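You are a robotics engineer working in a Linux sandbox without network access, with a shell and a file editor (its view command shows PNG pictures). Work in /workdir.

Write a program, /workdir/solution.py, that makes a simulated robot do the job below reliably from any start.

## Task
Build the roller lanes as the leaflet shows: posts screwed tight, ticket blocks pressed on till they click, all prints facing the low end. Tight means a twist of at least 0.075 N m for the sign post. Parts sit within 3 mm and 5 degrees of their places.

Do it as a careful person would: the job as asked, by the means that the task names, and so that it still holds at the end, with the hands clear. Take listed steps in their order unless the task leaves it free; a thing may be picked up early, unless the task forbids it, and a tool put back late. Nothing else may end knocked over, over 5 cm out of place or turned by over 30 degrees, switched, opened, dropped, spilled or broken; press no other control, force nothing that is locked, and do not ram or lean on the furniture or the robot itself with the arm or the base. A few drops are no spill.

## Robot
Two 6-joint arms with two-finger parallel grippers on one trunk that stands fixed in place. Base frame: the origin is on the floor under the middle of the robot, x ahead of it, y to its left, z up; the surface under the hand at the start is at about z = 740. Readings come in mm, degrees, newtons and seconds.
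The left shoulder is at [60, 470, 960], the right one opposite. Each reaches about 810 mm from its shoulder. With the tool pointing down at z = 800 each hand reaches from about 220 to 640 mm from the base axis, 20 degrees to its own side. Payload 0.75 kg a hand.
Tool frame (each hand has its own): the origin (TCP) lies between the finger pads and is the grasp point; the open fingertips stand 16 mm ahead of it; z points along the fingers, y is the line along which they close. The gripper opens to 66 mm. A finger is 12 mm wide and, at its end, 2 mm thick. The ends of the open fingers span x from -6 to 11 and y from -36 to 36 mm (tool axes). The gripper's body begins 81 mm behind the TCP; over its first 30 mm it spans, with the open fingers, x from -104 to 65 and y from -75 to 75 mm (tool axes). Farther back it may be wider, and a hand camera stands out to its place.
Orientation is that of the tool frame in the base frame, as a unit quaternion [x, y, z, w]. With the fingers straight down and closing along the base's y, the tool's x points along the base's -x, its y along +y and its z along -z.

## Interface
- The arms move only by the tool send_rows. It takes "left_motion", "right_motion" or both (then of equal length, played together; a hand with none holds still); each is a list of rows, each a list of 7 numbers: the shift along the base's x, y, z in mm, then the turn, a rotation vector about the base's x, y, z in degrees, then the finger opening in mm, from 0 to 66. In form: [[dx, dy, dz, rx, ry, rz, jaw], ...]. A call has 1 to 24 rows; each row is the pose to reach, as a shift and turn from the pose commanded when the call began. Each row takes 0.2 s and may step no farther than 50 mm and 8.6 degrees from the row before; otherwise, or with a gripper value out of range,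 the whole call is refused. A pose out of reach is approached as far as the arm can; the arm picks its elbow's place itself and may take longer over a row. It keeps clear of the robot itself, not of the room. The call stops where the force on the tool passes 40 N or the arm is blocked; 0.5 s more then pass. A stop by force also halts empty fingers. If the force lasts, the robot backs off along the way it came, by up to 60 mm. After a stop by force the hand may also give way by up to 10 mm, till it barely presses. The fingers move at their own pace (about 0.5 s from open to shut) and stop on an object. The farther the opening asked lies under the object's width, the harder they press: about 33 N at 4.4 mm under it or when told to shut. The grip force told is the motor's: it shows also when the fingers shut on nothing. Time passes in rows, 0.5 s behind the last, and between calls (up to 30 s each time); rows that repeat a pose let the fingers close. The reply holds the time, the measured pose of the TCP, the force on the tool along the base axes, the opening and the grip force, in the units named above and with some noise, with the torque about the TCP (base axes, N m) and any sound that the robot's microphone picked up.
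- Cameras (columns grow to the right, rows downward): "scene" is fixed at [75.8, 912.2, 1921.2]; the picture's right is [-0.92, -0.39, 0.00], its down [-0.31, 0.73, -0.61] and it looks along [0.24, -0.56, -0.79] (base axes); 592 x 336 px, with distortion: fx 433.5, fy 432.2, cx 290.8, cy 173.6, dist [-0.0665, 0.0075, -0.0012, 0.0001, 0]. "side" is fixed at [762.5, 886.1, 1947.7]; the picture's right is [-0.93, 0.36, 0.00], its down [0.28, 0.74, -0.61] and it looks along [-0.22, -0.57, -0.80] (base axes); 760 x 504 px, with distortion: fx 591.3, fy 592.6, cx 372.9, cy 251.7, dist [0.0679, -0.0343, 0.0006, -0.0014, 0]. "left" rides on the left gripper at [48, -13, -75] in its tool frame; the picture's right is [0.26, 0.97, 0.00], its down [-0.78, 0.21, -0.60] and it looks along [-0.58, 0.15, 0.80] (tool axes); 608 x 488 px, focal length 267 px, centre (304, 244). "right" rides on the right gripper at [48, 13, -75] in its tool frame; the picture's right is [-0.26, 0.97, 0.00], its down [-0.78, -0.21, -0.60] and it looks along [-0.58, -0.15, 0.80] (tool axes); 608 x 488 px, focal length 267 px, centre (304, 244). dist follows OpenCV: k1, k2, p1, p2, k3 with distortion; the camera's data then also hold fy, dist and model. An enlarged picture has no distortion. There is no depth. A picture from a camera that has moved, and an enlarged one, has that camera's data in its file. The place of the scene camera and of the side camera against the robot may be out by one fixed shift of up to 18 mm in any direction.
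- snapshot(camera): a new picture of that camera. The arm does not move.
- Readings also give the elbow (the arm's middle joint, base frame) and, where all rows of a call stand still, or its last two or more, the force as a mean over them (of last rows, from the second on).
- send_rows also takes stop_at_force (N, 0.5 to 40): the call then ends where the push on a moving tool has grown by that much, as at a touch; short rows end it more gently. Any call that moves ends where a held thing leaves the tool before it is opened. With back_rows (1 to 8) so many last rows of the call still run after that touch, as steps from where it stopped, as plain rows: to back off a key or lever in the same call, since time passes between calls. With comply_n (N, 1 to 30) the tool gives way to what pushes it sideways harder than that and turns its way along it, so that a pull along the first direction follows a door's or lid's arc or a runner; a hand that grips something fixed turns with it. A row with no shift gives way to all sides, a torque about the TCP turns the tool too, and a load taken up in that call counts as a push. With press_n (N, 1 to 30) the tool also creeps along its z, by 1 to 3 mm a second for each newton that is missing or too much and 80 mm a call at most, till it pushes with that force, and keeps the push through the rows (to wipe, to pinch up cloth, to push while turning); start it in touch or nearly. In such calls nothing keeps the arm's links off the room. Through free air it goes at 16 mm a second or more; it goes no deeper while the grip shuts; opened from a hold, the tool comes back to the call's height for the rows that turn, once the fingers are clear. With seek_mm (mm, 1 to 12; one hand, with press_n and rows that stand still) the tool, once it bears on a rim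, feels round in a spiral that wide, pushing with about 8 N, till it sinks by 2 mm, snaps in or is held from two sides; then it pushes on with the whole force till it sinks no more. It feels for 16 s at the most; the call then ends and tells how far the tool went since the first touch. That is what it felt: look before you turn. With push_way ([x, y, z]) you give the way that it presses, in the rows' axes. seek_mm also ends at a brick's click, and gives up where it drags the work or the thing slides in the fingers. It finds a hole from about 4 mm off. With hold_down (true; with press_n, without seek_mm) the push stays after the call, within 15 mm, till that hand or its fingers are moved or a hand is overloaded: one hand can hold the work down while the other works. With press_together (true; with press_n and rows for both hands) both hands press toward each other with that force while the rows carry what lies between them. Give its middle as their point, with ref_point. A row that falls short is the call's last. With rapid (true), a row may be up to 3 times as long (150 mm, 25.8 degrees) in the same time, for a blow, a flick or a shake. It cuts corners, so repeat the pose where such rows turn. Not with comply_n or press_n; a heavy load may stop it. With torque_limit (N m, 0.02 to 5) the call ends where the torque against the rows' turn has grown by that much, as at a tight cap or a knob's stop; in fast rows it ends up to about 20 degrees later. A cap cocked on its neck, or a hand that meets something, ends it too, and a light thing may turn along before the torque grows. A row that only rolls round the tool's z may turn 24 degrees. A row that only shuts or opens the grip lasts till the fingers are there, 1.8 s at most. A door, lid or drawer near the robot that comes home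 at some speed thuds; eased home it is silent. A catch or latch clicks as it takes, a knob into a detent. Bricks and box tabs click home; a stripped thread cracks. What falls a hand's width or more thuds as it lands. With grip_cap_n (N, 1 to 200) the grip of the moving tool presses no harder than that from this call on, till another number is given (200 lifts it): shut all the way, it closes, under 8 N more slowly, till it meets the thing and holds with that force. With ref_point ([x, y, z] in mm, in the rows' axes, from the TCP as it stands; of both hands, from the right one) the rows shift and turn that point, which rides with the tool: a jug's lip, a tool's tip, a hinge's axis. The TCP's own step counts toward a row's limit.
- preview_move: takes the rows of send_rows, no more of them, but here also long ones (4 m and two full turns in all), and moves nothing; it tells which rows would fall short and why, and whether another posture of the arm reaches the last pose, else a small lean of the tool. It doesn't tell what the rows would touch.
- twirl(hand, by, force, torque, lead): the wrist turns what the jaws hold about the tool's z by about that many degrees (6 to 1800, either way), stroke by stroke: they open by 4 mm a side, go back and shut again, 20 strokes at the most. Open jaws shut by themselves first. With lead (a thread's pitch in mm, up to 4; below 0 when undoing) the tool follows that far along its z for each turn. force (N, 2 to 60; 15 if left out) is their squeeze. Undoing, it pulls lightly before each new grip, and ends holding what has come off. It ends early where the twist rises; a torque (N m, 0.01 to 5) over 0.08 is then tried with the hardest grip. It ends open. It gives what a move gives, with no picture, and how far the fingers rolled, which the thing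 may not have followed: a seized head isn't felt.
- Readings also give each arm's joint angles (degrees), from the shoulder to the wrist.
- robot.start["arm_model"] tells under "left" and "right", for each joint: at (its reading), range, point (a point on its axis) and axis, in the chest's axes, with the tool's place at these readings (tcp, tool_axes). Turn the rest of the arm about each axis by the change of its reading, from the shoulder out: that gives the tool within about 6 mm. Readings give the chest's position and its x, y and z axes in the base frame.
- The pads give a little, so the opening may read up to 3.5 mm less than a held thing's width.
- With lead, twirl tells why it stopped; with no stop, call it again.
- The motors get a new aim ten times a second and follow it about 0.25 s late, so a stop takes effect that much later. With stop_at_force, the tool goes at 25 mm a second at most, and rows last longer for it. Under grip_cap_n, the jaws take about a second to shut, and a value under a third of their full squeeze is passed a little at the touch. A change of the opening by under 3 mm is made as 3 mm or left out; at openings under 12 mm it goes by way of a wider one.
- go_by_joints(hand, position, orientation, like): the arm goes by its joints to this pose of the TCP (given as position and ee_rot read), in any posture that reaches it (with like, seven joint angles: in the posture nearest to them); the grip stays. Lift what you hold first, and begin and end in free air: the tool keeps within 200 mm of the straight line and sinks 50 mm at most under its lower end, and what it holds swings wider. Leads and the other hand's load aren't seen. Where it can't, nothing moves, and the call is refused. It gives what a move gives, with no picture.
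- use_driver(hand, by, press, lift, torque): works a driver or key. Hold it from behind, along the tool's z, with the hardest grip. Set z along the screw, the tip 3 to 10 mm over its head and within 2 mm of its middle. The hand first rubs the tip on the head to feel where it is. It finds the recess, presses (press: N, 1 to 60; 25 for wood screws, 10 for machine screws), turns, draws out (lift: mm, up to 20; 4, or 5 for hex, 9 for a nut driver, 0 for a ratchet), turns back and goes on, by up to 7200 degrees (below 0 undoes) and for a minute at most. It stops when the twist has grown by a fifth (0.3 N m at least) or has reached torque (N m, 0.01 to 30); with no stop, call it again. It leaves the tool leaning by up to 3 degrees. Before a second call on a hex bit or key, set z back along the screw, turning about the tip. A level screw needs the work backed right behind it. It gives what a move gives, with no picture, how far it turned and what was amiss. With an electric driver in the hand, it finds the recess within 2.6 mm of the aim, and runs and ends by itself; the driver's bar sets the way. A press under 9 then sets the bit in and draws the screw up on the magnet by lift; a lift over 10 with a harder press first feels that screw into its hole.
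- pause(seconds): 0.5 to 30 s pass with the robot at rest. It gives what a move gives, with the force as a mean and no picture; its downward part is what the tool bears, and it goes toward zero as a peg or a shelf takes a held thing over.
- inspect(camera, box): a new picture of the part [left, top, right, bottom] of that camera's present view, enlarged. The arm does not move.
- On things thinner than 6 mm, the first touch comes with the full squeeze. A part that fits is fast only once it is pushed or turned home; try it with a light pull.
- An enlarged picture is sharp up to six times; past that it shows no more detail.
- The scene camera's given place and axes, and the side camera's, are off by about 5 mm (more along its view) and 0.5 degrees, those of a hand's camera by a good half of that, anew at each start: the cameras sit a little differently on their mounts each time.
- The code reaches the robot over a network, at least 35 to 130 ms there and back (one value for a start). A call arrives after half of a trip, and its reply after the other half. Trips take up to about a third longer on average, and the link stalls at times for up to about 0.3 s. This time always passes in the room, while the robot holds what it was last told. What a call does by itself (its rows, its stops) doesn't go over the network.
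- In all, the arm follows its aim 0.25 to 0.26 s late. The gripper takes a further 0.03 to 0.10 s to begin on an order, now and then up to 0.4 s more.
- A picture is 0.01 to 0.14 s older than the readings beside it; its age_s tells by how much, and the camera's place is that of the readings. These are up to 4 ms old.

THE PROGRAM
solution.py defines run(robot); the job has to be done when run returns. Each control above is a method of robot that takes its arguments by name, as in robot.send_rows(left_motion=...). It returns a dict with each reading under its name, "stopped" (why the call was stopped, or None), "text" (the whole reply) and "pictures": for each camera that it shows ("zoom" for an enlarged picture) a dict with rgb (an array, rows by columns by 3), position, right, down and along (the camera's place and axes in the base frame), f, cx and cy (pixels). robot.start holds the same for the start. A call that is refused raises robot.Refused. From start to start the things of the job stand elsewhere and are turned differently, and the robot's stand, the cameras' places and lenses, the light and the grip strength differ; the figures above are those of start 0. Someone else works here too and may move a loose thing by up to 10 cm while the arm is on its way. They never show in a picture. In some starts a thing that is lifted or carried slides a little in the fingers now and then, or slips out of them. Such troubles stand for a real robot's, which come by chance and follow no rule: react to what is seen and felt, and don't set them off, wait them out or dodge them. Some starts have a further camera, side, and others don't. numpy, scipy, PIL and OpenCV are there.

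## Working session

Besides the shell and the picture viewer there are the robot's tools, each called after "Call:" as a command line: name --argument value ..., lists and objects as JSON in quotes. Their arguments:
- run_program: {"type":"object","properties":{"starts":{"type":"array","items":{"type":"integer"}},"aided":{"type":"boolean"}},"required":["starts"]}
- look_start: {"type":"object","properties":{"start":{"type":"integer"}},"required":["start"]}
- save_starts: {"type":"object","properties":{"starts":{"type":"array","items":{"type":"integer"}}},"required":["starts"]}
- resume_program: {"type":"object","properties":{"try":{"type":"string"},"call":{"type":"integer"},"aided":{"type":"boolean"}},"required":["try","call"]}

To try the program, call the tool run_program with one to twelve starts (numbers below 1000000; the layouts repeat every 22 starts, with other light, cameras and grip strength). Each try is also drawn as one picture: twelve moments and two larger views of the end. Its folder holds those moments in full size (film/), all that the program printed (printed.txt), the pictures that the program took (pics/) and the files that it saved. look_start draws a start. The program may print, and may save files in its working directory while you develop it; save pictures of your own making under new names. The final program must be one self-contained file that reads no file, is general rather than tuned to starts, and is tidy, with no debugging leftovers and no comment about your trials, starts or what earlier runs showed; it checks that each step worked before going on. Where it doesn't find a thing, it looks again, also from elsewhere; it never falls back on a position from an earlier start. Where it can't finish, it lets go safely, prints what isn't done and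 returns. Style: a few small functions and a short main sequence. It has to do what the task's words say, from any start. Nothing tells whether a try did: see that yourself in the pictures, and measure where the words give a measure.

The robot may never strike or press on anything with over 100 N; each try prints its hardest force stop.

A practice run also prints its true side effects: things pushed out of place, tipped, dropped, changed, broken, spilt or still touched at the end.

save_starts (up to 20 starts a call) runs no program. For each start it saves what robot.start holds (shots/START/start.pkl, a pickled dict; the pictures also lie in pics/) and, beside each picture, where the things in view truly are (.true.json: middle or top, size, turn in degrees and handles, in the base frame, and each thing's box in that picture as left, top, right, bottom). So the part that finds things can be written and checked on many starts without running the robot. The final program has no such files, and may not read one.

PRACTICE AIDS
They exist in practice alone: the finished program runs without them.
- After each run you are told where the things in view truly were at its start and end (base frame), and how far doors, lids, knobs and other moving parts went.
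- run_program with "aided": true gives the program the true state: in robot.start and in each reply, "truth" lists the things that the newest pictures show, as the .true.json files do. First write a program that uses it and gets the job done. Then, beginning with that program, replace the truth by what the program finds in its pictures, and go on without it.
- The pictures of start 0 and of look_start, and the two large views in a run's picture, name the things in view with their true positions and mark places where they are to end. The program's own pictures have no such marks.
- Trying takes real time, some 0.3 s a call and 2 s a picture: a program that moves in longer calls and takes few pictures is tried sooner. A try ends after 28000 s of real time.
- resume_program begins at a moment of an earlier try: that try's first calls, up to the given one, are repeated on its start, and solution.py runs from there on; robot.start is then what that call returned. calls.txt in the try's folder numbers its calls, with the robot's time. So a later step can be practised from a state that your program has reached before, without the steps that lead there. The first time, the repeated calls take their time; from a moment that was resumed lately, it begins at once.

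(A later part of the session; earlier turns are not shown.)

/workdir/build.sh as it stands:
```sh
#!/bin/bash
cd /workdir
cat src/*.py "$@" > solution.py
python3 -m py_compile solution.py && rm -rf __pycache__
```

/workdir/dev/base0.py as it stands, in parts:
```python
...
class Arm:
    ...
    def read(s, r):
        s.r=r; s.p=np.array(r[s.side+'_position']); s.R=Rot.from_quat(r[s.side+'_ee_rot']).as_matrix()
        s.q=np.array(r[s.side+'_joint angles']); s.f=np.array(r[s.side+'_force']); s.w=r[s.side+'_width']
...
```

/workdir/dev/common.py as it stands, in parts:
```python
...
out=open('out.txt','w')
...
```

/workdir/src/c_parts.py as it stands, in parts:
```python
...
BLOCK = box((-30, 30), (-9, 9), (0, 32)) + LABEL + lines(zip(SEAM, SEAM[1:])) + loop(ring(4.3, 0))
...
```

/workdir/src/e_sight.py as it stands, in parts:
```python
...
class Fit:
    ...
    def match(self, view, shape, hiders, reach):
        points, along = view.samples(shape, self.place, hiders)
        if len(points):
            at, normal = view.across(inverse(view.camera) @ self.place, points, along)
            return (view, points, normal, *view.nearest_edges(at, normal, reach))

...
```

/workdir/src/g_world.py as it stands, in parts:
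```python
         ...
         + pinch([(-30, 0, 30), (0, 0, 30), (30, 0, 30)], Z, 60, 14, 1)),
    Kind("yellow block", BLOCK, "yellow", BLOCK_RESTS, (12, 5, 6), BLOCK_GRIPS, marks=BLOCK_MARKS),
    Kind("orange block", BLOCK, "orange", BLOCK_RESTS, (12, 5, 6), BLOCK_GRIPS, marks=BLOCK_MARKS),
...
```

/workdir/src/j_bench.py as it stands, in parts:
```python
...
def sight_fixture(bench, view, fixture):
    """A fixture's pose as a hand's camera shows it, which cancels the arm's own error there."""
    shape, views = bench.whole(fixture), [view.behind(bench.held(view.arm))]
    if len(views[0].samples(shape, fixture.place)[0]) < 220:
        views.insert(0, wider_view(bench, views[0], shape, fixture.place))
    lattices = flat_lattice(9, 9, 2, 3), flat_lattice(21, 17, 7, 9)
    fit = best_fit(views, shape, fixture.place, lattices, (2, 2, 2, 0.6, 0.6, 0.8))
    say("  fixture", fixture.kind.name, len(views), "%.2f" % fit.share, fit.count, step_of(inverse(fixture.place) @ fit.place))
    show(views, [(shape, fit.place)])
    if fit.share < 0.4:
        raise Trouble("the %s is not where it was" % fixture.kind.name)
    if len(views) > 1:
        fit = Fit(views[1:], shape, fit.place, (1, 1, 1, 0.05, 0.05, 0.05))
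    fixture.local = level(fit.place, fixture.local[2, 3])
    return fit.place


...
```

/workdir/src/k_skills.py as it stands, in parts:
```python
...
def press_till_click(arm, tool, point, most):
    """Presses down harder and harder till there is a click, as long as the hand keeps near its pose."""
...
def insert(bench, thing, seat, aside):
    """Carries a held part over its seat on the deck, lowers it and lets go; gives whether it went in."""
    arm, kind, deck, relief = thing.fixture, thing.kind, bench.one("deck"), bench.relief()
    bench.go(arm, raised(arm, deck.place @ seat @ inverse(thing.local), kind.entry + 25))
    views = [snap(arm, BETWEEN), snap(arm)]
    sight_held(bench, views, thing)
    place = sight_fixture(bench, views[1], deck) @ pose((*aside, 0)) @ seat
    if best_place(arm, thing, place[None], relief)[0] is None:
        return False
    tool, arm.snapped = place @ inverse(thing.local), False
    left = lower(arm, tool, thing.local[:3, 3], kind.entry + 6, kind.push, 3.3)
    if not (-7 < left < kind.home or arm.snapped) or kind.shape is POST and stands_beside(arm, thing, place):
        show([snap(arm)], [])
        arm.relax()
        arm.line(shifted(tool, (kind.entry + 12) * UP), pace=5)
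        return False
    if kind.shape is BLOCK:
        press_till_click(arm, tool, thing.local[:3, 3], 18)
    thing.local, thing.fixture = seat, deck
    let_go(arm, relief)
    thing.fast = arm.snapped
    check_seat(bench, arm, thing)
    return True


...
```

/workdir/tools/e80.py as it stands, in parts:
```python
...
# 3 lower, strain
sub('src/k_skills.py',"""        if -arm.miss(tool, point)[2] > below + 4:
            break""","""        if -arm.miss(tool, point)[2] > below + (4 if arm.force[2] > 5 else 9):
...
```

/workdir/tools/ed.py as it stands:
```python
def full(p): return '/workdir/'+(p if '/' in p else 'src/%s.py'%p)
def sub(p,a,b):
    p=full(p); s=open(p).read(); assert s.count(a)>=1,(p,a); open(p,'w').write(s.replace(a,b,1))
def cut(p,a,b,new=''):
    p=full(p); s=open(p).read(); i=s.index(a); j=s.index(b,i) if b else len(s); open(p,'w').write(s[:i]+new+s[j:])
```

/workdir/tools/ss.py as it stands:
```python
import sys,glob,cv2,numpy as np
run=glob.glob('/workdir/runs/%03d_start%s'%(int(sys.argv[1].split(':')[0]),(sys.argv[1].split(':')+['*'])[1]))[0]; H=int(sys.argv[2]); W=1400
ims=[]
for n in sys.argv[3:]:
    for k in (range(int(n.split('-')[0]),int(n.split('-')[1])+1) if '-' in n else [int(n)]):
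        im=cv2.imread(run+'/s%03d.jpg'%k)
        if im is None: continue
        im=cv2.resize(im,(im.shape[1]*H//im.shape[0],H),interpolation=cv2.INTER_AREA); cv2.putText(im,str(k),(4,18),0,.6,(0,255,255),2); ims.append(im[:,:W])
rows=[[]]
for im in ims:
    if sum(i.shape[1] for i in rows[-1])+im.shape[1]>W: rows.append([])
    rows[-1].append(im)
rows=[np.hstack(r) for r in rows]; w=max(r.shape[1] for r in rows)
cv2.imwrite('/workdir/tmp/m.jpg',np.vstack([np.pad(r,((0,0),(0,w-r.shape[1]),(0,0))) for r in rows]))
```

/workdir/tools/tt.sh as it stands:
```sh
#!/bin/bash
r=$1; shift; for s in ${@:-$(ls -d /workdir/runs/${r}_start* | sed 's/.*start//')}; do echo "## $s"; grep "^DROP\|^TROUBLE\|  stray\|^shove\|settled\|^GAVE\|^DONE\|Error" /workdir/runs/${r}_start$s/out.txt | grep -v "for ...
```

```bash
cd /workdir/tools; ./tt.sh 054; grep -n "yellow\|TROUBLE\|hand over\|heard" ../runs/054_start166/out.txt | grep -v "hunt\|stray" | cut -c1-260 | sed 's/(the readings.*measured one//' | head -40
```

```text
## 162
T the right arm was stopped: stopped in row 5 (right hand): the held thing left the tool|DONE troubles 1|
## 163
T the yellow block is not where it was |T the post doesn't go in |DONE troubles 2|
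## 164
DONE troubles 0|
## 165
T the left arm was stopped: stopped in row 5 (left hand): the held thing left the tool|DONE troubles 1|
## 166
 settled [-1.4 1.98 -0.01] 23|T the roller is not where it was |T the yellow block doesn't sit well | stray yellow block -0.88 [329 113 760] [-0.88]| stray yellow block -0.92 [332 103 762] [-0.92]|T no yellow block is to be found | stray yellow block -0.99 [330 105 759] [-0.99]| stray yellow block -0.82 [330 101 760] [-0.82]| stray yellow block -1.65 [332 108 755] [-1.65]|T no yellow block is to be found | stray yellow block -0.82 [328 114 761 ] [-0.82]| stray yellow block -0.63 [331 99 763] [-0.63]| stray yellow block -1.37 [336 99 759] [-1.37]|T no yellow block is to be found | stray yellow block -0.14 [325 114 766] [-0.14]| stray yellow block -1.18 [334 98 763] [-1.18]| stray yellow block -2.07 [335 108 751] [-2.07]|T no yellow block is to be found |GAVE UP|
## 167
DONE troubles 0|
## 168
 settled [-2.07 -2.31 -0.09] 23|T the yellow block is not where it was |DONE troubles 1|
## 169
T the roller is not where it was | settled [0.59 0.89 3.03] 24|DONE troubles 1|
8:  locate yellow block 1.19@650,250
14:plan yellow block [650.2  250.55 755.05] 1.9 left [  0 -20] [  -2.5    0.    27.  -180.     0.     0. ]
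15:  part yellow block 0.82 130 [-0.36  0.47 -2.97  2.75  0.48  3.44]
20:  held yellow block 0.86 101 [ 4.24  0.07 -5.16 -0.58 -1.46 -1.34]
23:  held yellow block 0.87 104 [-0.01  0.28  0.15 -0.61 -0.05 -1.3 ]
217:hand over inf 2.813810023472426 [430.   -15.   985.   -98.54 117.44  37.03] [ -5.99   1.61  45.94 156.29 -20.58  72.88]
319:hand over inf 3.072577373753638 [ 430.    -15.    985.    -98.54 -117.44  -37.03] [   0.     16.67   30.08  110.4  -110.4    29.58]
508:TROUBLE the roller is not where it was [('build', 2320), ('install', 2013), ('pick', 1733), ('sight_part', 1614)]
514:  locate yellow block 1.15@462,590
544:  part yellow block 0.83 203 [ 0.97 -1.05 -0.68  0.39  0.2  -1.56]
547:plan yellow block [460.7  591.19 754.37] 0.5 left [0 0] [  -2.5    0.    27.  -180.     0.     0. ]
548:  part yellow block 0.94 94 [ 0.59  1.06  0.67 -0.29 -0.44  0.92]
554:  held yellow block 0.81 270 [-0.17  0.63 -0.12  0.34 -0.36 -0.01]
563:    <1114> heard: thud, thud, thud
566:  seat yellow block 0.24 19 [-0.    0.48 -1.11 -1.04  0.    0.03]
568:TROUBLE the yellow block doesn't sit well [('build', 2320), ('install', 2015), ('insert', 1836), ('check_seat', 1852)]
574:  locate yellow block
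617:TROUBLE no yellow block is to be found [('build', 2320), ('install', 1998)]
623:  locate yellow block
688:TROUBLE no yellow block is to be found [('build', 2320), ('install', 1998)]
694:  locate yellow block
759:TROUBLE no yellow block is to be found [('build', 2320), ('install', 1998)]
765:  locate yellow block
833:TROUBLE no yellow block is to be found [('build', 2320), ('install', 1998)]
```

```bash
cd /workdir/tools; sed -n 543,570p ../runs/054_start166/out.txt | cut -c1-200; python3 ss.py 54:166 330 $(sed -n 543,568p ../runs/054_start166/out.txt | grep -o "\[s[0-9]*" | tr -d '[s' | sed 's/^0*//' | tr '\n' ' ')
```

```text
== call 1088 clock 1967.1 real 1722 roller
  part yellow block 0.83 203 [ 0.97 -1.05 -0.68  0.39  0.2  -1.56]
    [s108]
  marks [ 2.  0. -2.  0.]
plan yellow block [460.7  591.19 754.37] 0.5 left [0 0] [  -2.5    0.    27.  -180.     0.     0. ]
  part yellow block 0.94 94 [ 0.59  1.06  0.67 -0.29 -0.44  0.92]
    [s109]
  at grip [ 1.12 -1.36 -0.46]
  shut F [ 0.9 -0.8  4.2] M [-0.04, 0.28, -0.06] w 16.7 33.0  
  lifted F [-0.3  0.3 -6. ] M [0.07, -0.19, 0.04] w 16.7 33.1  
insert left 0.3
  held yellow block 0.81 270 [-0.17  0.63 -0.12  0.34 -0.36 -0.01]
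    [s110]
  fixture deck 1 0.64 151 [-0.83 -0.88 -0.93 -1.24  0.76  0.6 ]
    [s111]
  over [-0.04  0.25  1.2 ] [ 0.24 -0.01 -0.19]
    stage 11.0 [0.27 1.41 0.49] [ 1.5 -0.3  3. ]
    stage 4.0 [ 0.91  1.51 -1.03] [ 1.5 -1.1  4.7]
    stage -3.0 [ 0.33  2.14 -7.81] [-2.3  2.3 17.3]
  lowered [ 0.27  2.4  -4.83] F [-0.2  0.9 16. ] M [-0.08, -0.21, 0.02] w 16.7 33.2  
    <1114> heard: thud, thud, thud
  fixture deck 1 0.54 210 [ 0.58 -0.13  0.84  0.48 -0.16 -0.87]
    [s112]
  seat yellow block 0.24 19 [-0.    0.48 -1.11 -1.04  0.    0.03]
    [s113]
TROUBLE the yellow block doesn't sit well [('build', 2320), ('install', 2015), ('insert', 1836), ('check_seat', 1852)]
    [s114]
    [s115]
```

View /workdir/tmp/m.jpg

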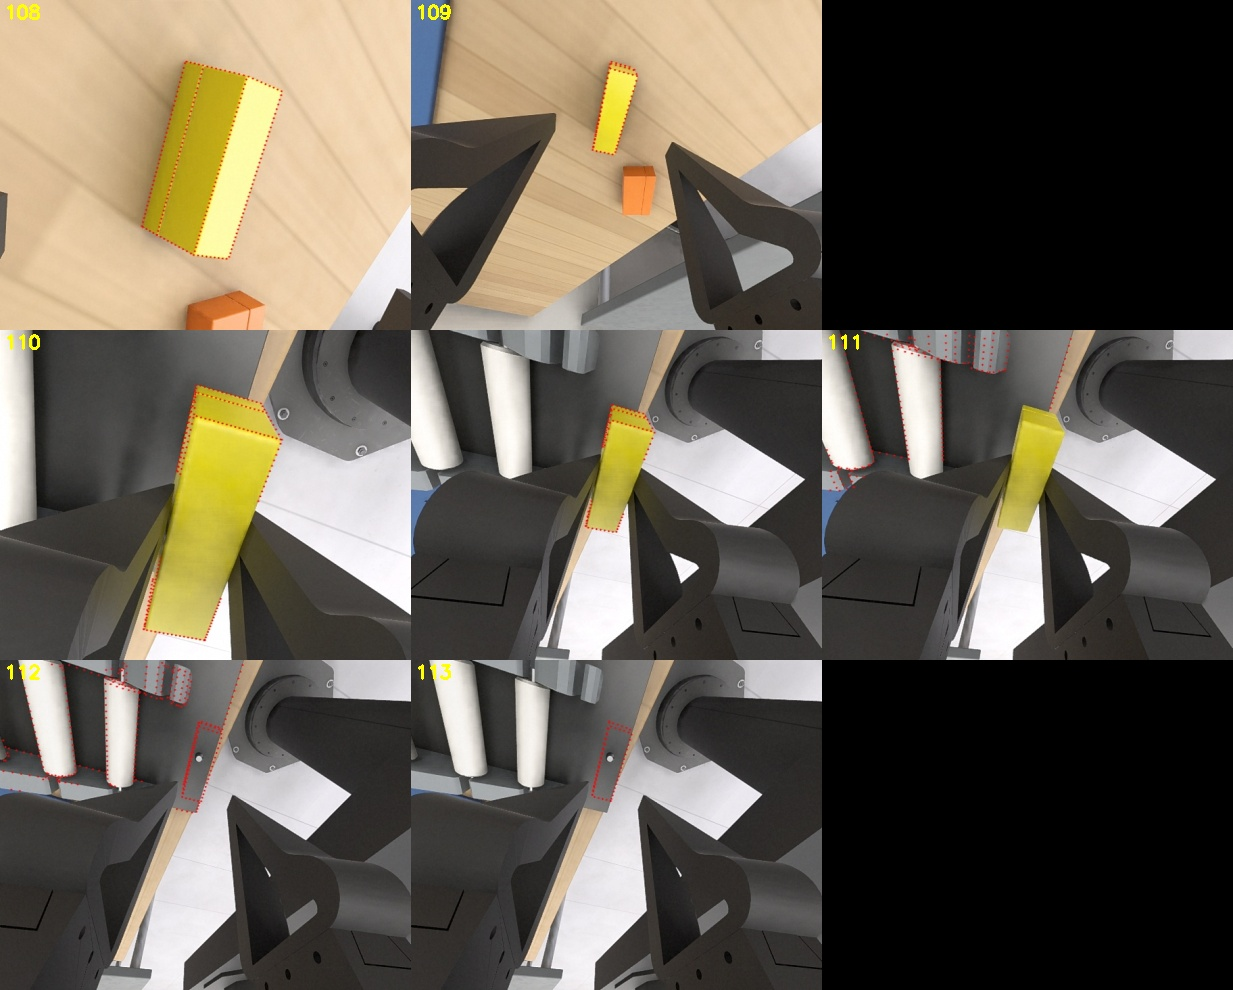

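```bash
cd /workdir/tools; cat > blk.py <<'E'
import glob,re,sys
import numpy as np
rows=[]
num=lambda s:[float(x) for x in re.findall(r'-?\d+\.?\d*(?:e[-+]\d+)?',s)]
for f in sorted(glob.glob('../runs/*/out.txt')):
    if int(f.split('/')[2][:3])<int(sys.argv[1]): continue
    L=open(f).read().split('\n'); cur=None
    for i,l in enumerate(L):
        if re.match(r'  held \w+ block',l): cur=dict(tag=f.split('/')[2].replace('_start',':')+l.split()[1][0],press=[],snap=0,fix=None,low=None); 
        elif cur is None: continue
        elif l.startswith('  fixture deck') and not cur['low']: cur['fix']=num(l)[:3]
        elif l.startswith('  lowered') and cur['fix'] and not cur['low']: cur['low']=num(l)[:6]; rows.append(cur)
        elif l.startswith('  press') and 'end' not in cur: cur['press'].append(num(l)[:4])
        elif l.startswith('    <') and 'snap' in l: cur['snap']=2 if 'end' in cur else 1
        elif l.startswith('  seat') and 'end' not in cur: cur['end']='seat %.2f'%num(l)[0]
        elif l.startswith(('insert','TROUBLE','plan')): cur.setdefault('end',l[:6]); cur=None
good=[r for r in rows if r['snap']==1]
print(len(rows),len(good),'left',np.percentile([-r['low'][2] for r in good],[0,5,25,50,75,90,95,100]),'side',np.percentile([np.hypot(*r['low'][:2]) for r in good],[50,90,100]),'force',np.unique([r['press'][-1][0] if r['press'] else 6 for r in good],return_counts=True))
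for r in rows:
    if r['snap']!=1 or r['low'][2]<-2.5: print(r['tag'],r['snap'],r['fix'],'left %.1f side %.1f F %.0f'%(-r['low'][2],np.hypot(*r['low'][:2]),r['low'][5]),r['press'][-1:] ,r.get('end'))
E
python3 blk.py 36
```

```text
199 103 left [-3.78  -1.945 -0.99  -0.37   0.12   0.576  0.834  3.14 ] side [1.00568385 1.66568821 3.15767319] force (array([ 6.,  9., 12., 15., 18.]), array([30, 41, 24,  7,  1]))
036:45y 2 [1.0, 0.81, 333.0] left -1.8 side 0.7 F 11 [] seat 0.86
036:45o 2 [1.0, 0.82, 417.0] left -1.9 side 2.0 F 6 [] seat 0.77
036:46y 2 [1.0, 0.8, 394.0] left 0.0 side 1.0 F 11 [] seat 0.99
036:46o 2 [1.0, 0.82, 460.0] left -0.1 side 0.8 F 16 [] seat 0.77
036:50y 2 [1.0, 0.79, 364.0] left -0.9 side 1.2 F 14 [] seat 0.81
036:52y 2 [1.0, 0.69, 327.0] left -0.3 side 1.7 F 13 [] seat 0.73
036:52o 0 [1.0, 0.72, 375.0] left 8.1 side 2.2 F 12 [] insert
036:52o 0 [1.0, 0.7, 356.0] left 8.0 side 3.7 F 13 [] insert
036:52o 0 [1.0, 0.72, 350.0] left 8.0 side 1.8 F 12 [] insert
036:52o 0 [1.0, 0.69, 293.0] left 7.6 side 1.9 F 12 [] insert
036:52o 2 [1.0, 0.73, 383.0] left 3.5 side 0.8 F 16 [] seat 1.00
036:54y 2 [1.0, 0.72, 282.0] left -0.5 side 1.1 F 11 [] seat 1.00
036:56y 0 [1.0, 0.58, 210.0] left 10.8 side 8.1 F 19 [] insert
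036:56y 2 [1.0, 0.69, 325.0] left -3.8 side 1.5 F 8 [] seat 0.93
037:57y 0 [1.0, 0.75, 348.0] left 8.0 side 1.5 F 13 [] insert
037:58y 2 [1.0, 0.77, 287.0] left -0.4 side 1.0 F 13 [] seat 1.00
037:58o 2 [1.0, 0.73, 310.0] left -0.4 side 0.7 F 14 [] seat 0.76
037:60y 2 [2.0, 0.7, 558.0] left -0.2 side 0.6 F 12 [] seat 1.00
037:60o 2 [1.0, 0.72, 247.0] left -0.2 side 1.4 F 14 [] seat 0.91
037:62o 2 [1.0, 0.72, 342.0] left -1.1 side 0.9 F 10 [] seat 0.74
037:63y 2 [1.0, 0.89, 240.0] left 0.9 side 0.7 F 10 [] seat 0.96
037:63o 2 [1.0, 0.79, 439.0] left -0.3 side 1.3 F 15 [] seat 0.87
037:71y 2 [1.0, 0.58, 242.0] left 1.9 side 2.9 F 11 [] seat 0.70
037:78y 0 [1.0, 0.79, 192.0] left 9.5 side 0.5 F 18 [] insert
037:84y 2 [1.0, 0.75, 293.0] left 2.4 side 0.5 F 10 [] seat 0.74
039:115y 2 [1.0, 0.81, 289.0] left -0.3 side 1.1 F 7 [] seat 1.00
039:115o 0 [1.0, 0.8, 449.0] left 6.2 side 2.3 F 15 [] None
039:66y 2 [1.0, 0.7, 227.0] left 0.9 side 1.0 F 14 [] seat 1.00
039:66o 0 [1.0, 0.73, 465.0] left 9.2 side 0.2 F 10 [] insert
039:66o 2 [1.0, 0.68, 414.0] left 2.4 side 0.8 F 10 [] seat 0.86
039:67y 2 [1.0, 0.76, 260.0] left -0.4 side 0.4 F 14 [] seat 0.96
039:67o 2 [1.0, 0.87, 496.0] left -0.7 side 0.6 F 16 [] seat 1.00
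039:68y 2 [1.0, 0.69, 333.0] left -0.3 side 0.5 F 11 [] seat 0.95
039:70y 2 [1.0, 0.73, 175.0] left 4.6 side 0.6 F 12 [] seat 0.99
039:70o 2 [1.0, 0.68, 151.0] left 0.1 side 0.8 F 7 [] seat 0.79
040:69y 0 [1.0, 0.74, 300.0] left 7.6 side 2.2 F 14 [] insert
040:69o 2 [1.0, 0.82, 445.0] left -0.1 side 1.1 F 12 [] seat 0.79
040:71o 2 [1.0, 0.83, 505.0] left 0.4 side 1.5 F 14 [] seat 0.74
040:73y 2 [1.0, 0.69, 248.0] left -0.1 side 0.9 F 14 [] seat 0.94
040:73o 0 [2.0, 0.59, 424.0] left 8.1 side 0.7 F 11 [] insert
040:73o 2 [2.0, 0.67, 475.0] left 0.1 side 1.0 F 11 [] seat 0.81
040:74y 2 [1.0, 0.86, 414.0] left -0.3 side 1.2 F 13 [] seat 0.87
040:74o 0 [1.0, 0.76, 406.0] left 9.0 side 2.1 F 10 [] insert
040:74o 0 [1.0, 0.77, 355.0] left 9.7 side 3.1 F 13 [] insert
040:74o 2 [1.0, 0.75, 338.0] left 1.8 side 1.8 F 13 [] seat 0.93
040:75y 2 [1.0, 0.71, 189.0] left -0.7 side 1.9 F 14 [] seat 0.96
040:75o 2 [1.0, 0.75, 394.0] left -0.5 side 1.2 F 14 [] seat 0.78
040:76y 0 [1.0, 0.78, 207.0] left 7.4 side 2.2 F 12 [] None
040:76y 2 [1.0, 0.84, 273.0] left 0.3 side 0.5 F 7 [] seat 1.00
040:76o 2 [1.0, 0.71, 244.0] left 0.2 side 2.0 F 14 [] seat 0.94
040:93y 0 [1.0, 0.79, 478.0] left 2.5 side 4.4 F 9 [] seat 0.67
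041:72y 2 [1.0, 0.74, 392.0] left -0.5 side 1.3 F 14 [] seat 0.93
041:72o 2 [2.0, 0.68, 481.0] left -0.3 side 1.0 F 11 [] seat 0.96
041:74y 2 [1.0, 0.79, 366.0] left -1.1 side 0.9 F 14 [] seat 0.95
041:74o 0 [1.0, 0.73, 273.0] left -0.5 side 1.6 F 12 [] seat 0.92
041:77y 2 [1.0, 0.8, 237.0] left -0.3 side 1.7 F 14 [] seat 0.95
041:77o 2 [1.0, 0.72, 205.0] left 0.6 side 1.1 F 12 [] seat 0.81
041:79y 2 [1.0, 0.7, 296.0] left 0.4 side 0.6 F 7 [] seat 1.00
041:79o 2 [1.0, 0.82, 452.0] left 0.2 side 0.7 F 12 [] seat 0.97
041:80o 2 [1.0, 0.74, 411.0] left -0.8 side 0.3 F 12 [] seat 0.72
041:81o 2 [1.0, 0.74, 405.0] left -0.2 side 1.0 F 15 [] seat 0.79
041:82y 2 [1.0, 0.68, 303.0] left 2.7 side 1.4 F 16 [] seat 0.96
041:93y 2 [1.0, 0.75, 282.0] left -1.0 side 2.9 F 11 [] seat 0.91
041:93o 2 [1.0, 0.8, 491.0] left -1.9 side 0.8 F 14 [] seat 0.76
042:106y 0 [1.0, 0.79, 322.0] left 7.0 side 1.8 F 14 [] insert
042:106y 0 [1.0, 0.83, 332.0] left 7.1 side 1.9 F 13 [] insert
042:106y 0 [1.0, 0.83, 341.0] left 7.1 side 3.1 F 13 [] insert
042:106y 0 [1.0, 0.86, 370.0] left 6.8 side 1.7 F 11 [] insert
042:106o 0 [1.0, 0.78, 366.0] left -0.4 side 0.7 F 12 [[18.0, 0.14, 0.73, 1.53]] seat 0.89
043:106y 0 [1.0, 0.76, 282.0] left 6.0 side 1.0 F 14 [] insert
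043:106y 0 [1.0, 0.76, 319.0] left 6.4 side 2.0 F 15 [] insert
043:106y 0 [1.0, 0.78, 317.0] left 6.8 side 2.8 F 13 [] insert
043:106y 0 [1.0, 0.76, 312.0] left 5.9 side 2.0 F 14 [] insert
043:106y 0 [1.0, 0.75, 307.0] left 5.3 side 1.9 F 12 [] insert
043:106y 0 [1.0, 0.75, 298.0] left 5.2 side 0.6 F 15 [] insert
043:106y 0 [1.0, 0.77, 313.0] left 7.2 side 3.0 F 15 [] insert
043:90y 2 [1.0, 0.7, 326.0] left 0.1 side 0.9 F 15 [[18.0, -0.36, -0.96, 0.09]] seat 0.63
043:96y 2 [1.0, 0.73, 339.0] left -1.5 side 0.7 F 17 [[18.0, -1.69, 0.27, 1.79]] seat 0.90
043:96o 0 [1.0, 0.7, 355.0] left 9.3 side 2.1 F 12 [] insert
043:96o 0 [1.0, 0.69, 333.0] left 8.5 side 2.5 F 14 [] insert
043:96o 0 [1.0, 0.72, 354.0] left 8.9 side 2.3 F 11 [] insert
043:96o 2 [1.0, 0.72, 338.0] left -0.5 side 0.8 F 15 [[18.0, -0.83, 0.2, 0.98]] seat 0.92
043:97y 2 [1.0, 0.61, 166.0] left 4.9 side 2.5 F 12 [] seat 1.00
043:98y 0 [1.0, 0.8, 233.0] left 7.5 side 1.1 F 9 [] insert
043:98y 0 [1.0, 0.81, 228.0] left 6.8 side 3.3 F 15 [] insert
043:98y 0 [1.0, 0.77, 252.0] left 6.6 side 3.6 F 15 [] insert
043:98y 0 [1.0, 0.79, 244.0] left 7.0 side 2.4 F 14 [] None
043:98y 0 [1.0, 0.8, 275.0] left 6.1 side 4.0 F 11 [] insert
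044:102o 1 [1.0, 0.8, 429.0] left 2.5 side 2.3 F 3 [[9.0, -1.08, 1.07, -0.2]] seat 0.85
044:105y 1 [1.0, 0.84, 333.0] left 3.1 side 1.9 F 12 [[9.0, -0.93, -2.2, -2.25]] seat 1.00
044:107y 0 [2.0, 0.7, 400.0] left 6.3 side 0.7 F 16 [] insert
051:29y 0 [1.0, 0.75, 329.0] left 4.9 side 1.4 F 16 [] seat 0.26
052:147y 0 [1.0, 0.68, 160.0] left 2.6 side 1.6 F 18 [[18.0, 0.59, -0.68, -1.78]] seat 0.32
053:156y 0 [1.0, 0.69, 169.0] left 6.0 side 2.5 F 19 [] insert
053:161o 1 [2.0, 0.65, 509.0] left 2.7 side 1.4 F 14 [[12.0, -1.3, -0.39, -1.99]] seat 0.95
054:162y 0 [1.0, 0.78, 319.0] left 7.7 side 1.7 F 13 [] insert
054:162y 0 [1.0, 0.78, 308.0] left 8.0 side 1.0 F 16 [] insert
054:163y 2 [1.0, 0.73, 348.0] left 0.1 side 0.8 F 12 [[18.0, -1.41, -1.05, 0.01]] seat 0.99
054:166y 0 [1.0, 0.64, 151.0] left 4.8 side 2.4 F 16 [] seat 0.24
```

```bash
cd /workdir/tools; cat > t173.py <<'E'
import sys; sys.argv=['',36]
import io,contextlib
with contextlib.redirect_stdout(io.StringIO()): exec(open('blk.py').read())
seen=set(); first=[]
for r in rows:
    if r['tag'] not in seen: seen.add(r['tag']); first.append(r)
for name,sel in [('two',lambda r:r['fix'][0]==2)]+[('%d-%d'%(a,b),lambda r,a=a,b=b:r['fix'][0]==1 and a<=r['fix'][2]/r['fix'][1]<b) for a,b in ((200,280),(280,350),(350,420),(420,500),(500,900))]:
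    R=[r for r in first if sel(r)]; print(name,len(R),sum(-r['low'][2]>2.2 for r in R))
E
python3 t173.py; grep -n -B32 "post doesn't go in" ../runs/054_start163/out.txt | grep -v "\[s\|stage" | cut -c1-150; sed -n '/^plan post/,/TROUBLE the post/p' ../runs/054_start163/out.txt | grep "^plan\|lowered\|foot\|held\|^insert" | head -40 | cut -c1-120
```

```text
two 14 3
200-280 19 7
280-350 17 1
350-420 31 7
420-500 37 3
500-900 42 7
173-  lowered [ -2.29   3.4  -10.27] F [ 3.1 -2.8 13.1] M [-0.24, 0.08, -0.13] w 13.4 33.0  
175-insert left 2.3
176-  held post 0.86 121 [-0.2   0.1   0.44 -0.05 -3.11  0.  ]
178-  fixture deck 2 0.94 231 [-0.02 -0.24  1.28  0.09  0.02  0.05]
180-  over [-0.21 -0.07  0.13] [0.08 0.12 0.13]
183-  lowered [-2.89  3.14 -9.36] F [ 2.8  0.1 12.1] M [-0.17, 0.01, 0.05] w 13.4 32.7  
185-insert left 2.6
186-  held post 0.97 140 [ 1.03 -0.   -0.64 -0.45 -1.43  0.35]
188-  fixture deck 2 0.96 242 [ 0.04 -0.3   1.49  0.17 -0.06  0.14]
190-  over [-0.09  0.18 -0.66] [-0.03  0.33  0.2 ]
193-  lowered [-1.62  3.1  -9.74] F [-0.1 -1.3 13. ] M [-0.04, 0.0, 0.22] w 13.4 33.2  
195-insert left 2.7
196-  held post 0.98 144 [ 0.23  0.02 -0.03  0.09 -1.84  0.09]
198-  fixture deck 2 0.94 237 [ 0.03  0.31  1.27  0.03 -0.14 -0.25]
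200-  over [ 0.38  0.12 -0.5 ] [-0.   -0.03  0.12]
203-  lowered [ -2.11   3.42 -10.38] F [ 2.8 -2.5 12.5] M [-0.05, -0.08, 0.03] w 13.4 33.3  
205:TROUBLE the post doesn't go in [('build', 2320), ('install', 2017)]
plan post [ 486.3 -347.9  815.5] 2.0 right [0 0] [   5.17    0.     73.95   -0.   -150.     -0.  ]
insert right 1.2
  held post 0.88 86 [ 0.35 -0.5   0.95  0.82  0.53  0.02]
  lowered [-1.33 -1.1  -3.28] F [-4.2 -3.7 17.3] M [0.08, -0.16, 0.01] w 13.4 32.5  
  foot 0.86 [ 0.3  -0.54  3.68]
plan post [ 485.71 -293.8   815.5 ] 5.8 right [0 0] [   0.83   -0.     98.45 -173.87    0.     46.59]
  held post 0.83 83 [-1.09 -0.09  1.44  0.7   0.96  0.  ]
insert left 1.8
  held post 0.72 107 [ 0.24  0.01 -0.59  0.09 -0.15  0.18]
  lowered [ -3.47   2.56 -10.2 ] F [ 1.  -3.7 14. ] M [0.22, -0.07, 0.2] w 13.4 33.0  
insert left 1.8
  held post 0.76 109 [ 0.64  0.11 -0.03  0.15 -3.21  0.22]
  lowered [ -3.33   3.01 -10.24] F [ 1.5 -2.4 13.1] M [0.14, -0.03, 0.1] w 13.4 33.3  
insert left 2.0
  held post 0.85 119 [ 0.19  0.07 -0.02 -0.01 -1.29  0.21]
  lowered [ -4.2    2.93 -10.96] F [ 0.6  0.4 15.3] M [0.04, 0.0, -0.1] w 13.4 32.5  
insert left 2.1
  held post 0.86 118 [ 0.31  0.06 -0.07  0.14 -2.36  0.33]
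insert left 2.3
  held post 0.90 123 [ 0.03  0.05  0.04 -0.02 -0.02  0.07]
  lowered [ -2.29   3.4  -10.27] F [ 3.1 -2.8 13.1] M [-0.24, 0.08, -0.13] w 13.4 33.0  
insert left 2.3
  held post 0.86 121 [-0.2   0.1   0.44 -0.05 -3.11  0.  ]
  lowered [-2.89  3.14 -9.36] F [ 2.8  0.1 12.1] M [-0.17, 0.01, 0.05] w 13.4 32.7  
insert left 2.6
  held post 0.97 140 [ 1.03 -0.   -0.64 -0.45 -1.43  0.35]
  lowered [-1.62  3.1  -9.74] F [-0.1 -1.3 13. ] M [-0.04, 0.0, 0.22] w 13.4 33.2  
insert left 2.7
  held post 0.98 144 [ 0.23  0.02 -0.03  0.09 -1.84  0.09]
  lowered [ -2.11   3.42 -10.38] F [ 2.8 -2.5 12.5] M [-0.05, -0.08, 0.03] w 13.4 33.3  
```

```bash
cd /workdir/tools; sed -n 122,150p ../runs/054_start163/out.txt | cut -c1-130; sed -n 205,262p ../runs/054_start163/out.txt | grep "^plan\|^hand\|^insert\|over\|stage\|lowered\|held\|foot" | cut -c1-130;  python3 ss.py 54:163 400 $(sed -n 124,134p ../runs/054_start163/out.txt | grep -o "\[s[0-9]*" | tr -d '[s' | sed 's/^0*//' | tr '\n' ' ')
```

```text
  held post 0.83 83 [-1.09 -0.09  1.44  0.7   0.96  0.  ]
    [s020]
  part post 0.96 71 [ 1.2  -0.27 -0.4   0.07  0.88 -0.05]
    [s021]
  at grip [-0.39  0.94  0.28]
  shut F [-4.9  4.6 -0.2] M [0.07, 0.19, -0.13] w 13.4 33.3  
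  has it F [-4.9  4.6 -0.2] M [0.07, 0.19, -0.13] w 13.4 33.3  
insert left 1.8
  held post 0.72 107 [ 0.24  0.01 -0.59  0.09 -0.15  0.18]
    [s022]
  fixture deck 2 0.91 199 [-0.23 -0.75  0.54 -0.04  0.04  0.07]
    [s023]
  over [0.19 0.02 0.28] [-0.15 -0.08 -0.1 ]
    stage 10.7 [-0.22  1.41 -1.59] [-2.9  4.2  3.2]
    stage 3.8 [-1.65  2.38 -6.89] [-7.9  7.4  8.2]
  lowered [ -3.47   2.56 -10.2 ] F [ 1.  -3.7 14. ] M [0.22, -0.07, 0.2] w 13.4 33.0  
    [s024]
insert left 1.8
  held post 0.76 109 [ 0.64  0.11 -0.03  0.15 -3.21  0.22]
    [s025]
  fixture deck 2 0.91 204 [-0.33 -0.05  0.94 -0.02  0.18 -0.04]
    [s026]
  over [ 0.05 -0.17  1.19] [-0.02 -0.04  0.12]
    stage 10.7 [-0.45  0.93  0.13] [-6.4  7.1  3.3]
    stage 3.8 [-2.64  2.69 -6.67] [-7.5  7.9  8. ]
  lowered [ -3.33   3.01 -10.24] F [ 1.5 -2.4 13.1] M [0.14, -0.03, 0.1] w 13.4 33.3  
    [s027]
insert left 2.0
  held post 0.85 119 [ 0.19  0.07 -0.02 -0.01 -1.29  0.21]
hand over 6.554767422167623 4.133973743368532 [ 430.     15.    985.     78.48 -135.93   42.86] [   3.22    5.58   92.83   61.82 -
  held post 0.95 56 [ 0.15  0.04  0.14  0.03 -2.65  0.04]
insert right 3.3
  held post 0.79 143 [-0.49 -0.26 -0.1  -1.66  0.2   0.35]
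  over [0.69 0.23 0.62] [-0.11 -0.11 -0.18]
    stage 10.7 [1.08 0.68 0.01] [-1.  -0.9  3. ]
    stage 3.8 [0.47 0.75 0.45] [ 0.2 -1.4  2.5]
    stage -3.0 [-0.42  0.09 -6.24] [-4.6 -6.6  6.6]
  lowered [-1.07 -0.13 -3.15] F [-4.2 -4.9 15.3] M [0.01, -0.04, 0.13] w 13.8 32.8  
  foot 0.71 [ 0.32 -1.09  2.98]
plan rail [ 445.2  -233.04  783.75] 0.4 right [0 0] [   0.    -33.5    27.   -127.28  127.28    0.  ]
insert right 0.3
```

View /workdir/tmp/m.jpg

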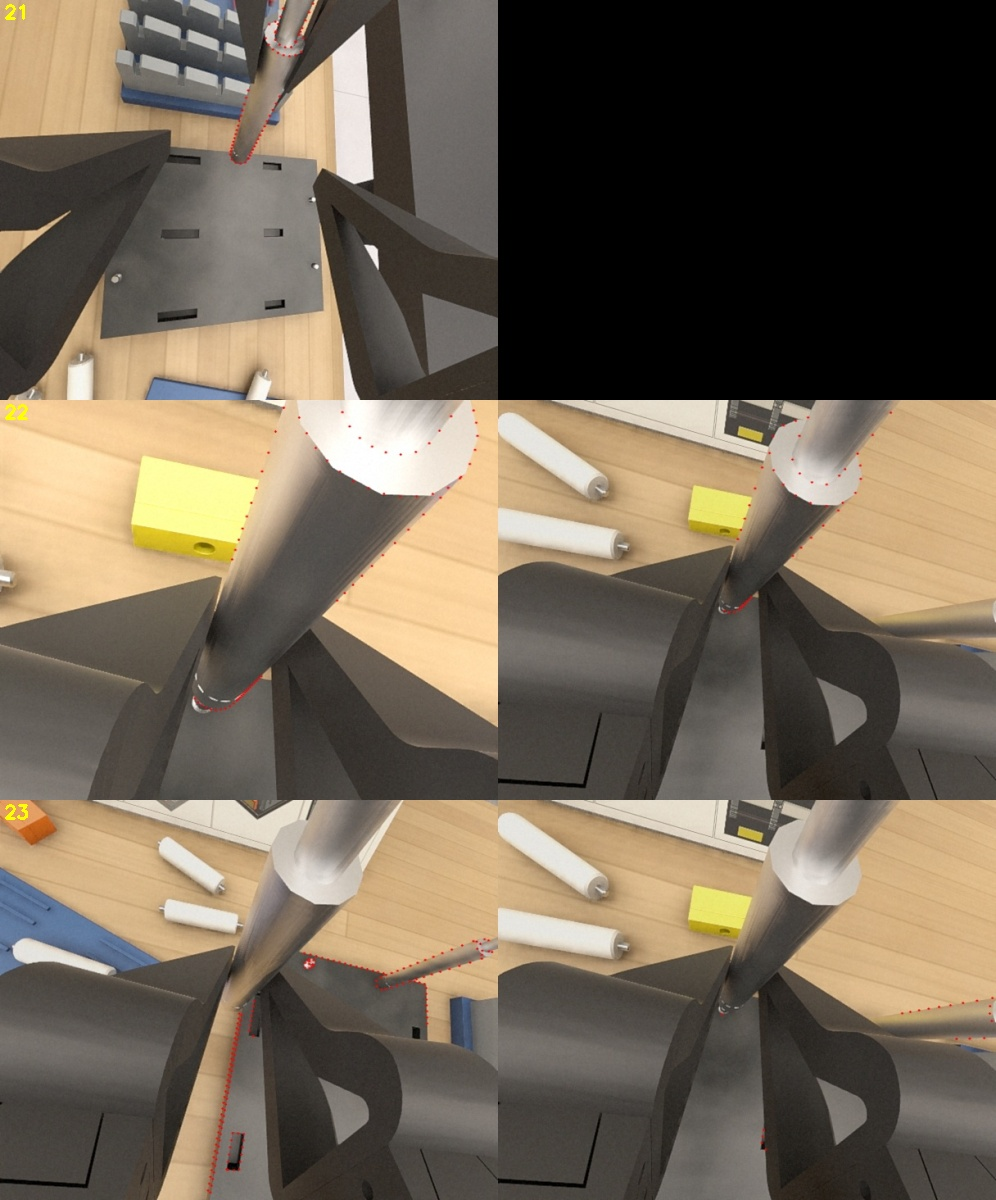

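```bash
cd /workdir/tools; python3 - <<'E'
from ed import *
sub('k_skills','''    if kind.shape is BLOCK:
        press_till_click(arm, tool, thing.local[:3, 3], 18)
''','')
sub('k_skills','''    if not (-7 < left < kind.home''','''    if kind.shape is BLOCK:
        press_till_click(arm, tool, thing.local[:3, 3], 18)
    if not (-7 < left < kind.home''')
sub('g_world' if 0 else 'g_world','(12, 5, 6)','(12, 1.8, 6)'); sub('g_world','(12, 5, 6)','(12, 1.8, 6)')
sub('j_bench','[0]) < 220:','[0]) < 260:')
E
cat > ins.py <<'E'
import glob,re,sys
import numpy as np
rows=[]
num=lambda s:[float(x) for x in re.findall(r'-?\d+\.?\d*(?:e[-+]\d+)?',s)]
for f in sorted(glob.glob('../runs/*/out.txt')):
    if int(f.split('/')[2][:3])<int(sys.argv[1]): continue
    L=open(f).read().split('\n'); cur=None
    for i,l in enumerate(L):
        if re.match(r'  held ',l): cur=dict(kind=l.split()[1],tag=f.split('/')[2].replace('_start',':')+'@%d'%(i+1),fix=None,low=None)
        elif cur is None: continue
        elif l.startswith('  fixture deck') and not cur['low']: cur['fix']=num(l)[:3]
        elif l.startswith('  lowered') and cur['fix'] and not cur['low']: cur['low']=num(l)[:6]; rows.append(cur)
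        elif l.startswith('  seat') and 'seat' not in cur: cur['seat']=num(l)
        elif l.startswith(('insert','TROUBLE','plan','==')): cur['end']=l[:42]; cur=None
for k in ('post','rail','roller','stop','header'):
    R=[r for r in rows if r['kind']==k]; G=[r for r in R if r.get('end','').startswith('==')]
    print(k,len(R),len(G),'left',np.percentile([-r['low'][2] for r in G],[0,5,50,90,95,99,100]).round(1),'retry left',np.percentile([-r['low'][2] for r in R if 'seat' not in r] or [0],[0,5,25,50,100]).round(1))
    for r in R:
        if 'seat' in r and r not in G: print('   ',r['tag'],'left %.1f side %.1f'%(-r['low'][2],np.hypot(*r['low'][:2])),r['seat'][0],r.get('end'))
E
python3 ins.py 41; cat ../runs/04[1-9]_start*/out.txt ../runs/05*_start*/out.txt | grep "^TROUBLE" | sed "s/ \[('.*//; s/stopped in row [0-9]*//; s/(the read.*//; s/at [0-9]* N//; s/left\|right/L/g; s/yellow\|orange/C/" | sort | uniq -c | sort -rn | head -40 | cut -c1-130
```

```text
post 169 122 left [1.8 2.4 3.6 4.2 4.4 4.8 5. ] retry left [ 9.   9.5 10.2 10.7 17.9]
    042:90@58 left 0.4 side 2.5 0.13 TROUBLE the post doesn't sit well [('build
rail 286 264 left [-1.8 -0.8  0.3  1.3  1.5  2.1  2.3] retry left [ 2.5  2.8  3.7 10.3 13.7]
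roller 463 462 left [-1.1  0.1  0.8  1.4  1.8  3.6  6. ] retry left [17.4 17.4 17.4 17.4 17.4]
stop 462 159 left [-1.5  0.1  1.8  4.3  5.6 15.1 15.9] retry left [-1.7  1.2  7.8 12.5 57.3]
    042:88@571 left 3.0 side 0.8 0.82 TROUBLE the stop doesn't sit well [('build
    046:111@100 left 0.7 side 0.7 0.43 TROUBLE the stop doesn't sit well [('build
    046:111@321 left 5.5 side 1.6 0.38 TROUBLE the stop doesn't sit well [('build
    046:111@374 left 1.6 side 0.6 0.35 TROUBLE the stop doesn't sit well [('build
    047:111@289 left 4.9 side 0.1 0.79 TROUBLE the stop doesn't sit well [('build
    047:124@239 left 1.8 side 0.5 0.81 TROUBLE the stop doesn't sit well [('build
    047:126@305 left 0.9 side 0.5 0.89 TROUBLE the stop doesn't sit well [('build
    047:127@270 left -0.5 side 0.3 0.84 TROUBLE the stop doesn't sit well [('build
    047:129@251 left 2.5 side 1.7 0.89 TROUBLE the stop doesn't sit well [('build
    048:110@344 left 4.7 side 7.8 0.92 TROUBLE the stop doesn't sit well [('build
    048:121@303 left 5.1 side 10.5 0.87 TROUBLE the stop doesn't sit well [('build
    048:124@288 left 5.0 side 4.6 0.82 TROUBLE the stop doesn't sit well [('build
    048:126@382 left 5.3 side 10.4 0.82 TROUBLE the stop doesn't sit well [('build
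    048:126@520 left 4.1 side 12.7 0.92 TROUBLE the stop doesn't sit well [('build
    048:126@623 left 5.7 side 13.1 0.91 TROUBLE the stop doesn't sit well [('build
    048:126@760 left 4.2 side 10.7 0.82 TROUBLE the stop doesn't sit well [('build
    048:129@282 left 1.5 side 9.8 0.8 TROUBLE the stop doesn't sit well [('build
    048:129@340 left 4.3 side 10.9 0.82 TROUBLE the stop doesn't sit well [('build
header 67 48 left [-1.7 -1.2  0.4  3.   4.1  5.7  6.3] retry left [13.5 15.  16.9 18.3 24.5]
     41 TROUBLE dropped for practice
     27 TROUBLE the L arm was stopped:  (L hand): the held thing L the tool; the commanded pose is now the measured one
     18 TROUBLE the stop doesn't sit well
     15 TROUBLE no post is to be found
     13 TROUBLE no C block is to be found
     11 TROUBLE the roller is not where it was
     10 TROUBLE no stop is to be found
      8 TROUBLE the roller lay badly
      6 TROUBLE the C block is not where it was
      5 TROUBLE the stop doesn't go in
      5 TROUBLE the C block lay badly
      5 TROUBLE the C block is out of reach
      5 TROUBLE the C block doesn't sit well
      4 TROUBLE the fingers missed the stop
      4 TROUBLE the C block can't be set down in this grip
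      4 TROUBLE no room to lay the stop down
      3 TROUBLE the post is out of reach
      3 TROUBLE the fingers missed the header
      3 TROUBLE the fingers missed the deck
      2 TROUBLE the stop is not where it was
      2 TROUBLE the post is not where it was
      2 TROUBLE the post doesn't go in
      2 TROUBLE the header lay badly
      2 TROUBLE the header is not where it was
      2 TROUBLE the fingers missed the roller
      2 TROUBLE the C block doesn't go in
      2 TROUBLE no roller is to be found
      1 TROUBLE the rail is not where it was
      1 TROUBLE the post doesn't sit well
      1 TROUBLE the fingers are not true on the post
      1 TROUBLE the L arm was stopped:  (L hand): the force on the tool passed its limit  
      1 TROUBLE the L arm was stopped:  (L hand): the arm was blocked; the commanded pose is now the measured one
      1 TROUBLE the L arm was stopped:  (L hand): the arm was blocked (hand on something outside); the commanded pose is now the m
      1 TROUBLE something is in the way to the stop
      1 TROUBLE no free way for the L hand
```

```bash
cd /workdir; ./build.sh dev/common.py; cp -r src bak/src_r55; sed -n '/^def insert/,/^def check_seat/p' src/k_skills.py | head -30 | tail -20
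```

```text
    place = sight_fixture(bench, views[1], deck) @ pose((*aside, 0)) @ seat
    if best_place(arm, thing, place[None], relief)[0] is None:
        return False
    tool, arm.snapped = place @ inverse(thing.local), False
    left = lower(arm, tool, thing.local[:3, 3], kind.entry + 6, kind.push, 3.3)
    if kind.shape is BLOCK:
        press_till_click(arm, tool, thing.local[:3, 3], 18)
    if not (-7 < left < kind.home or arm.snapped) or kind.shape is POST and stands_beside(arm, thing, place):
        show([snap(arm)], [])
        arm.relax()
        arm.line(shifted(tool, (kind.entry + 12) * UP), pace=5)
        return False
    thing.local, thing.fixture = seat, deck
    let_go(arm, relief)
    thing.fast = arm.snapped
    check_seat(bench, arm, thing)
    return True


def check_seat(bench, arm, thing):
```

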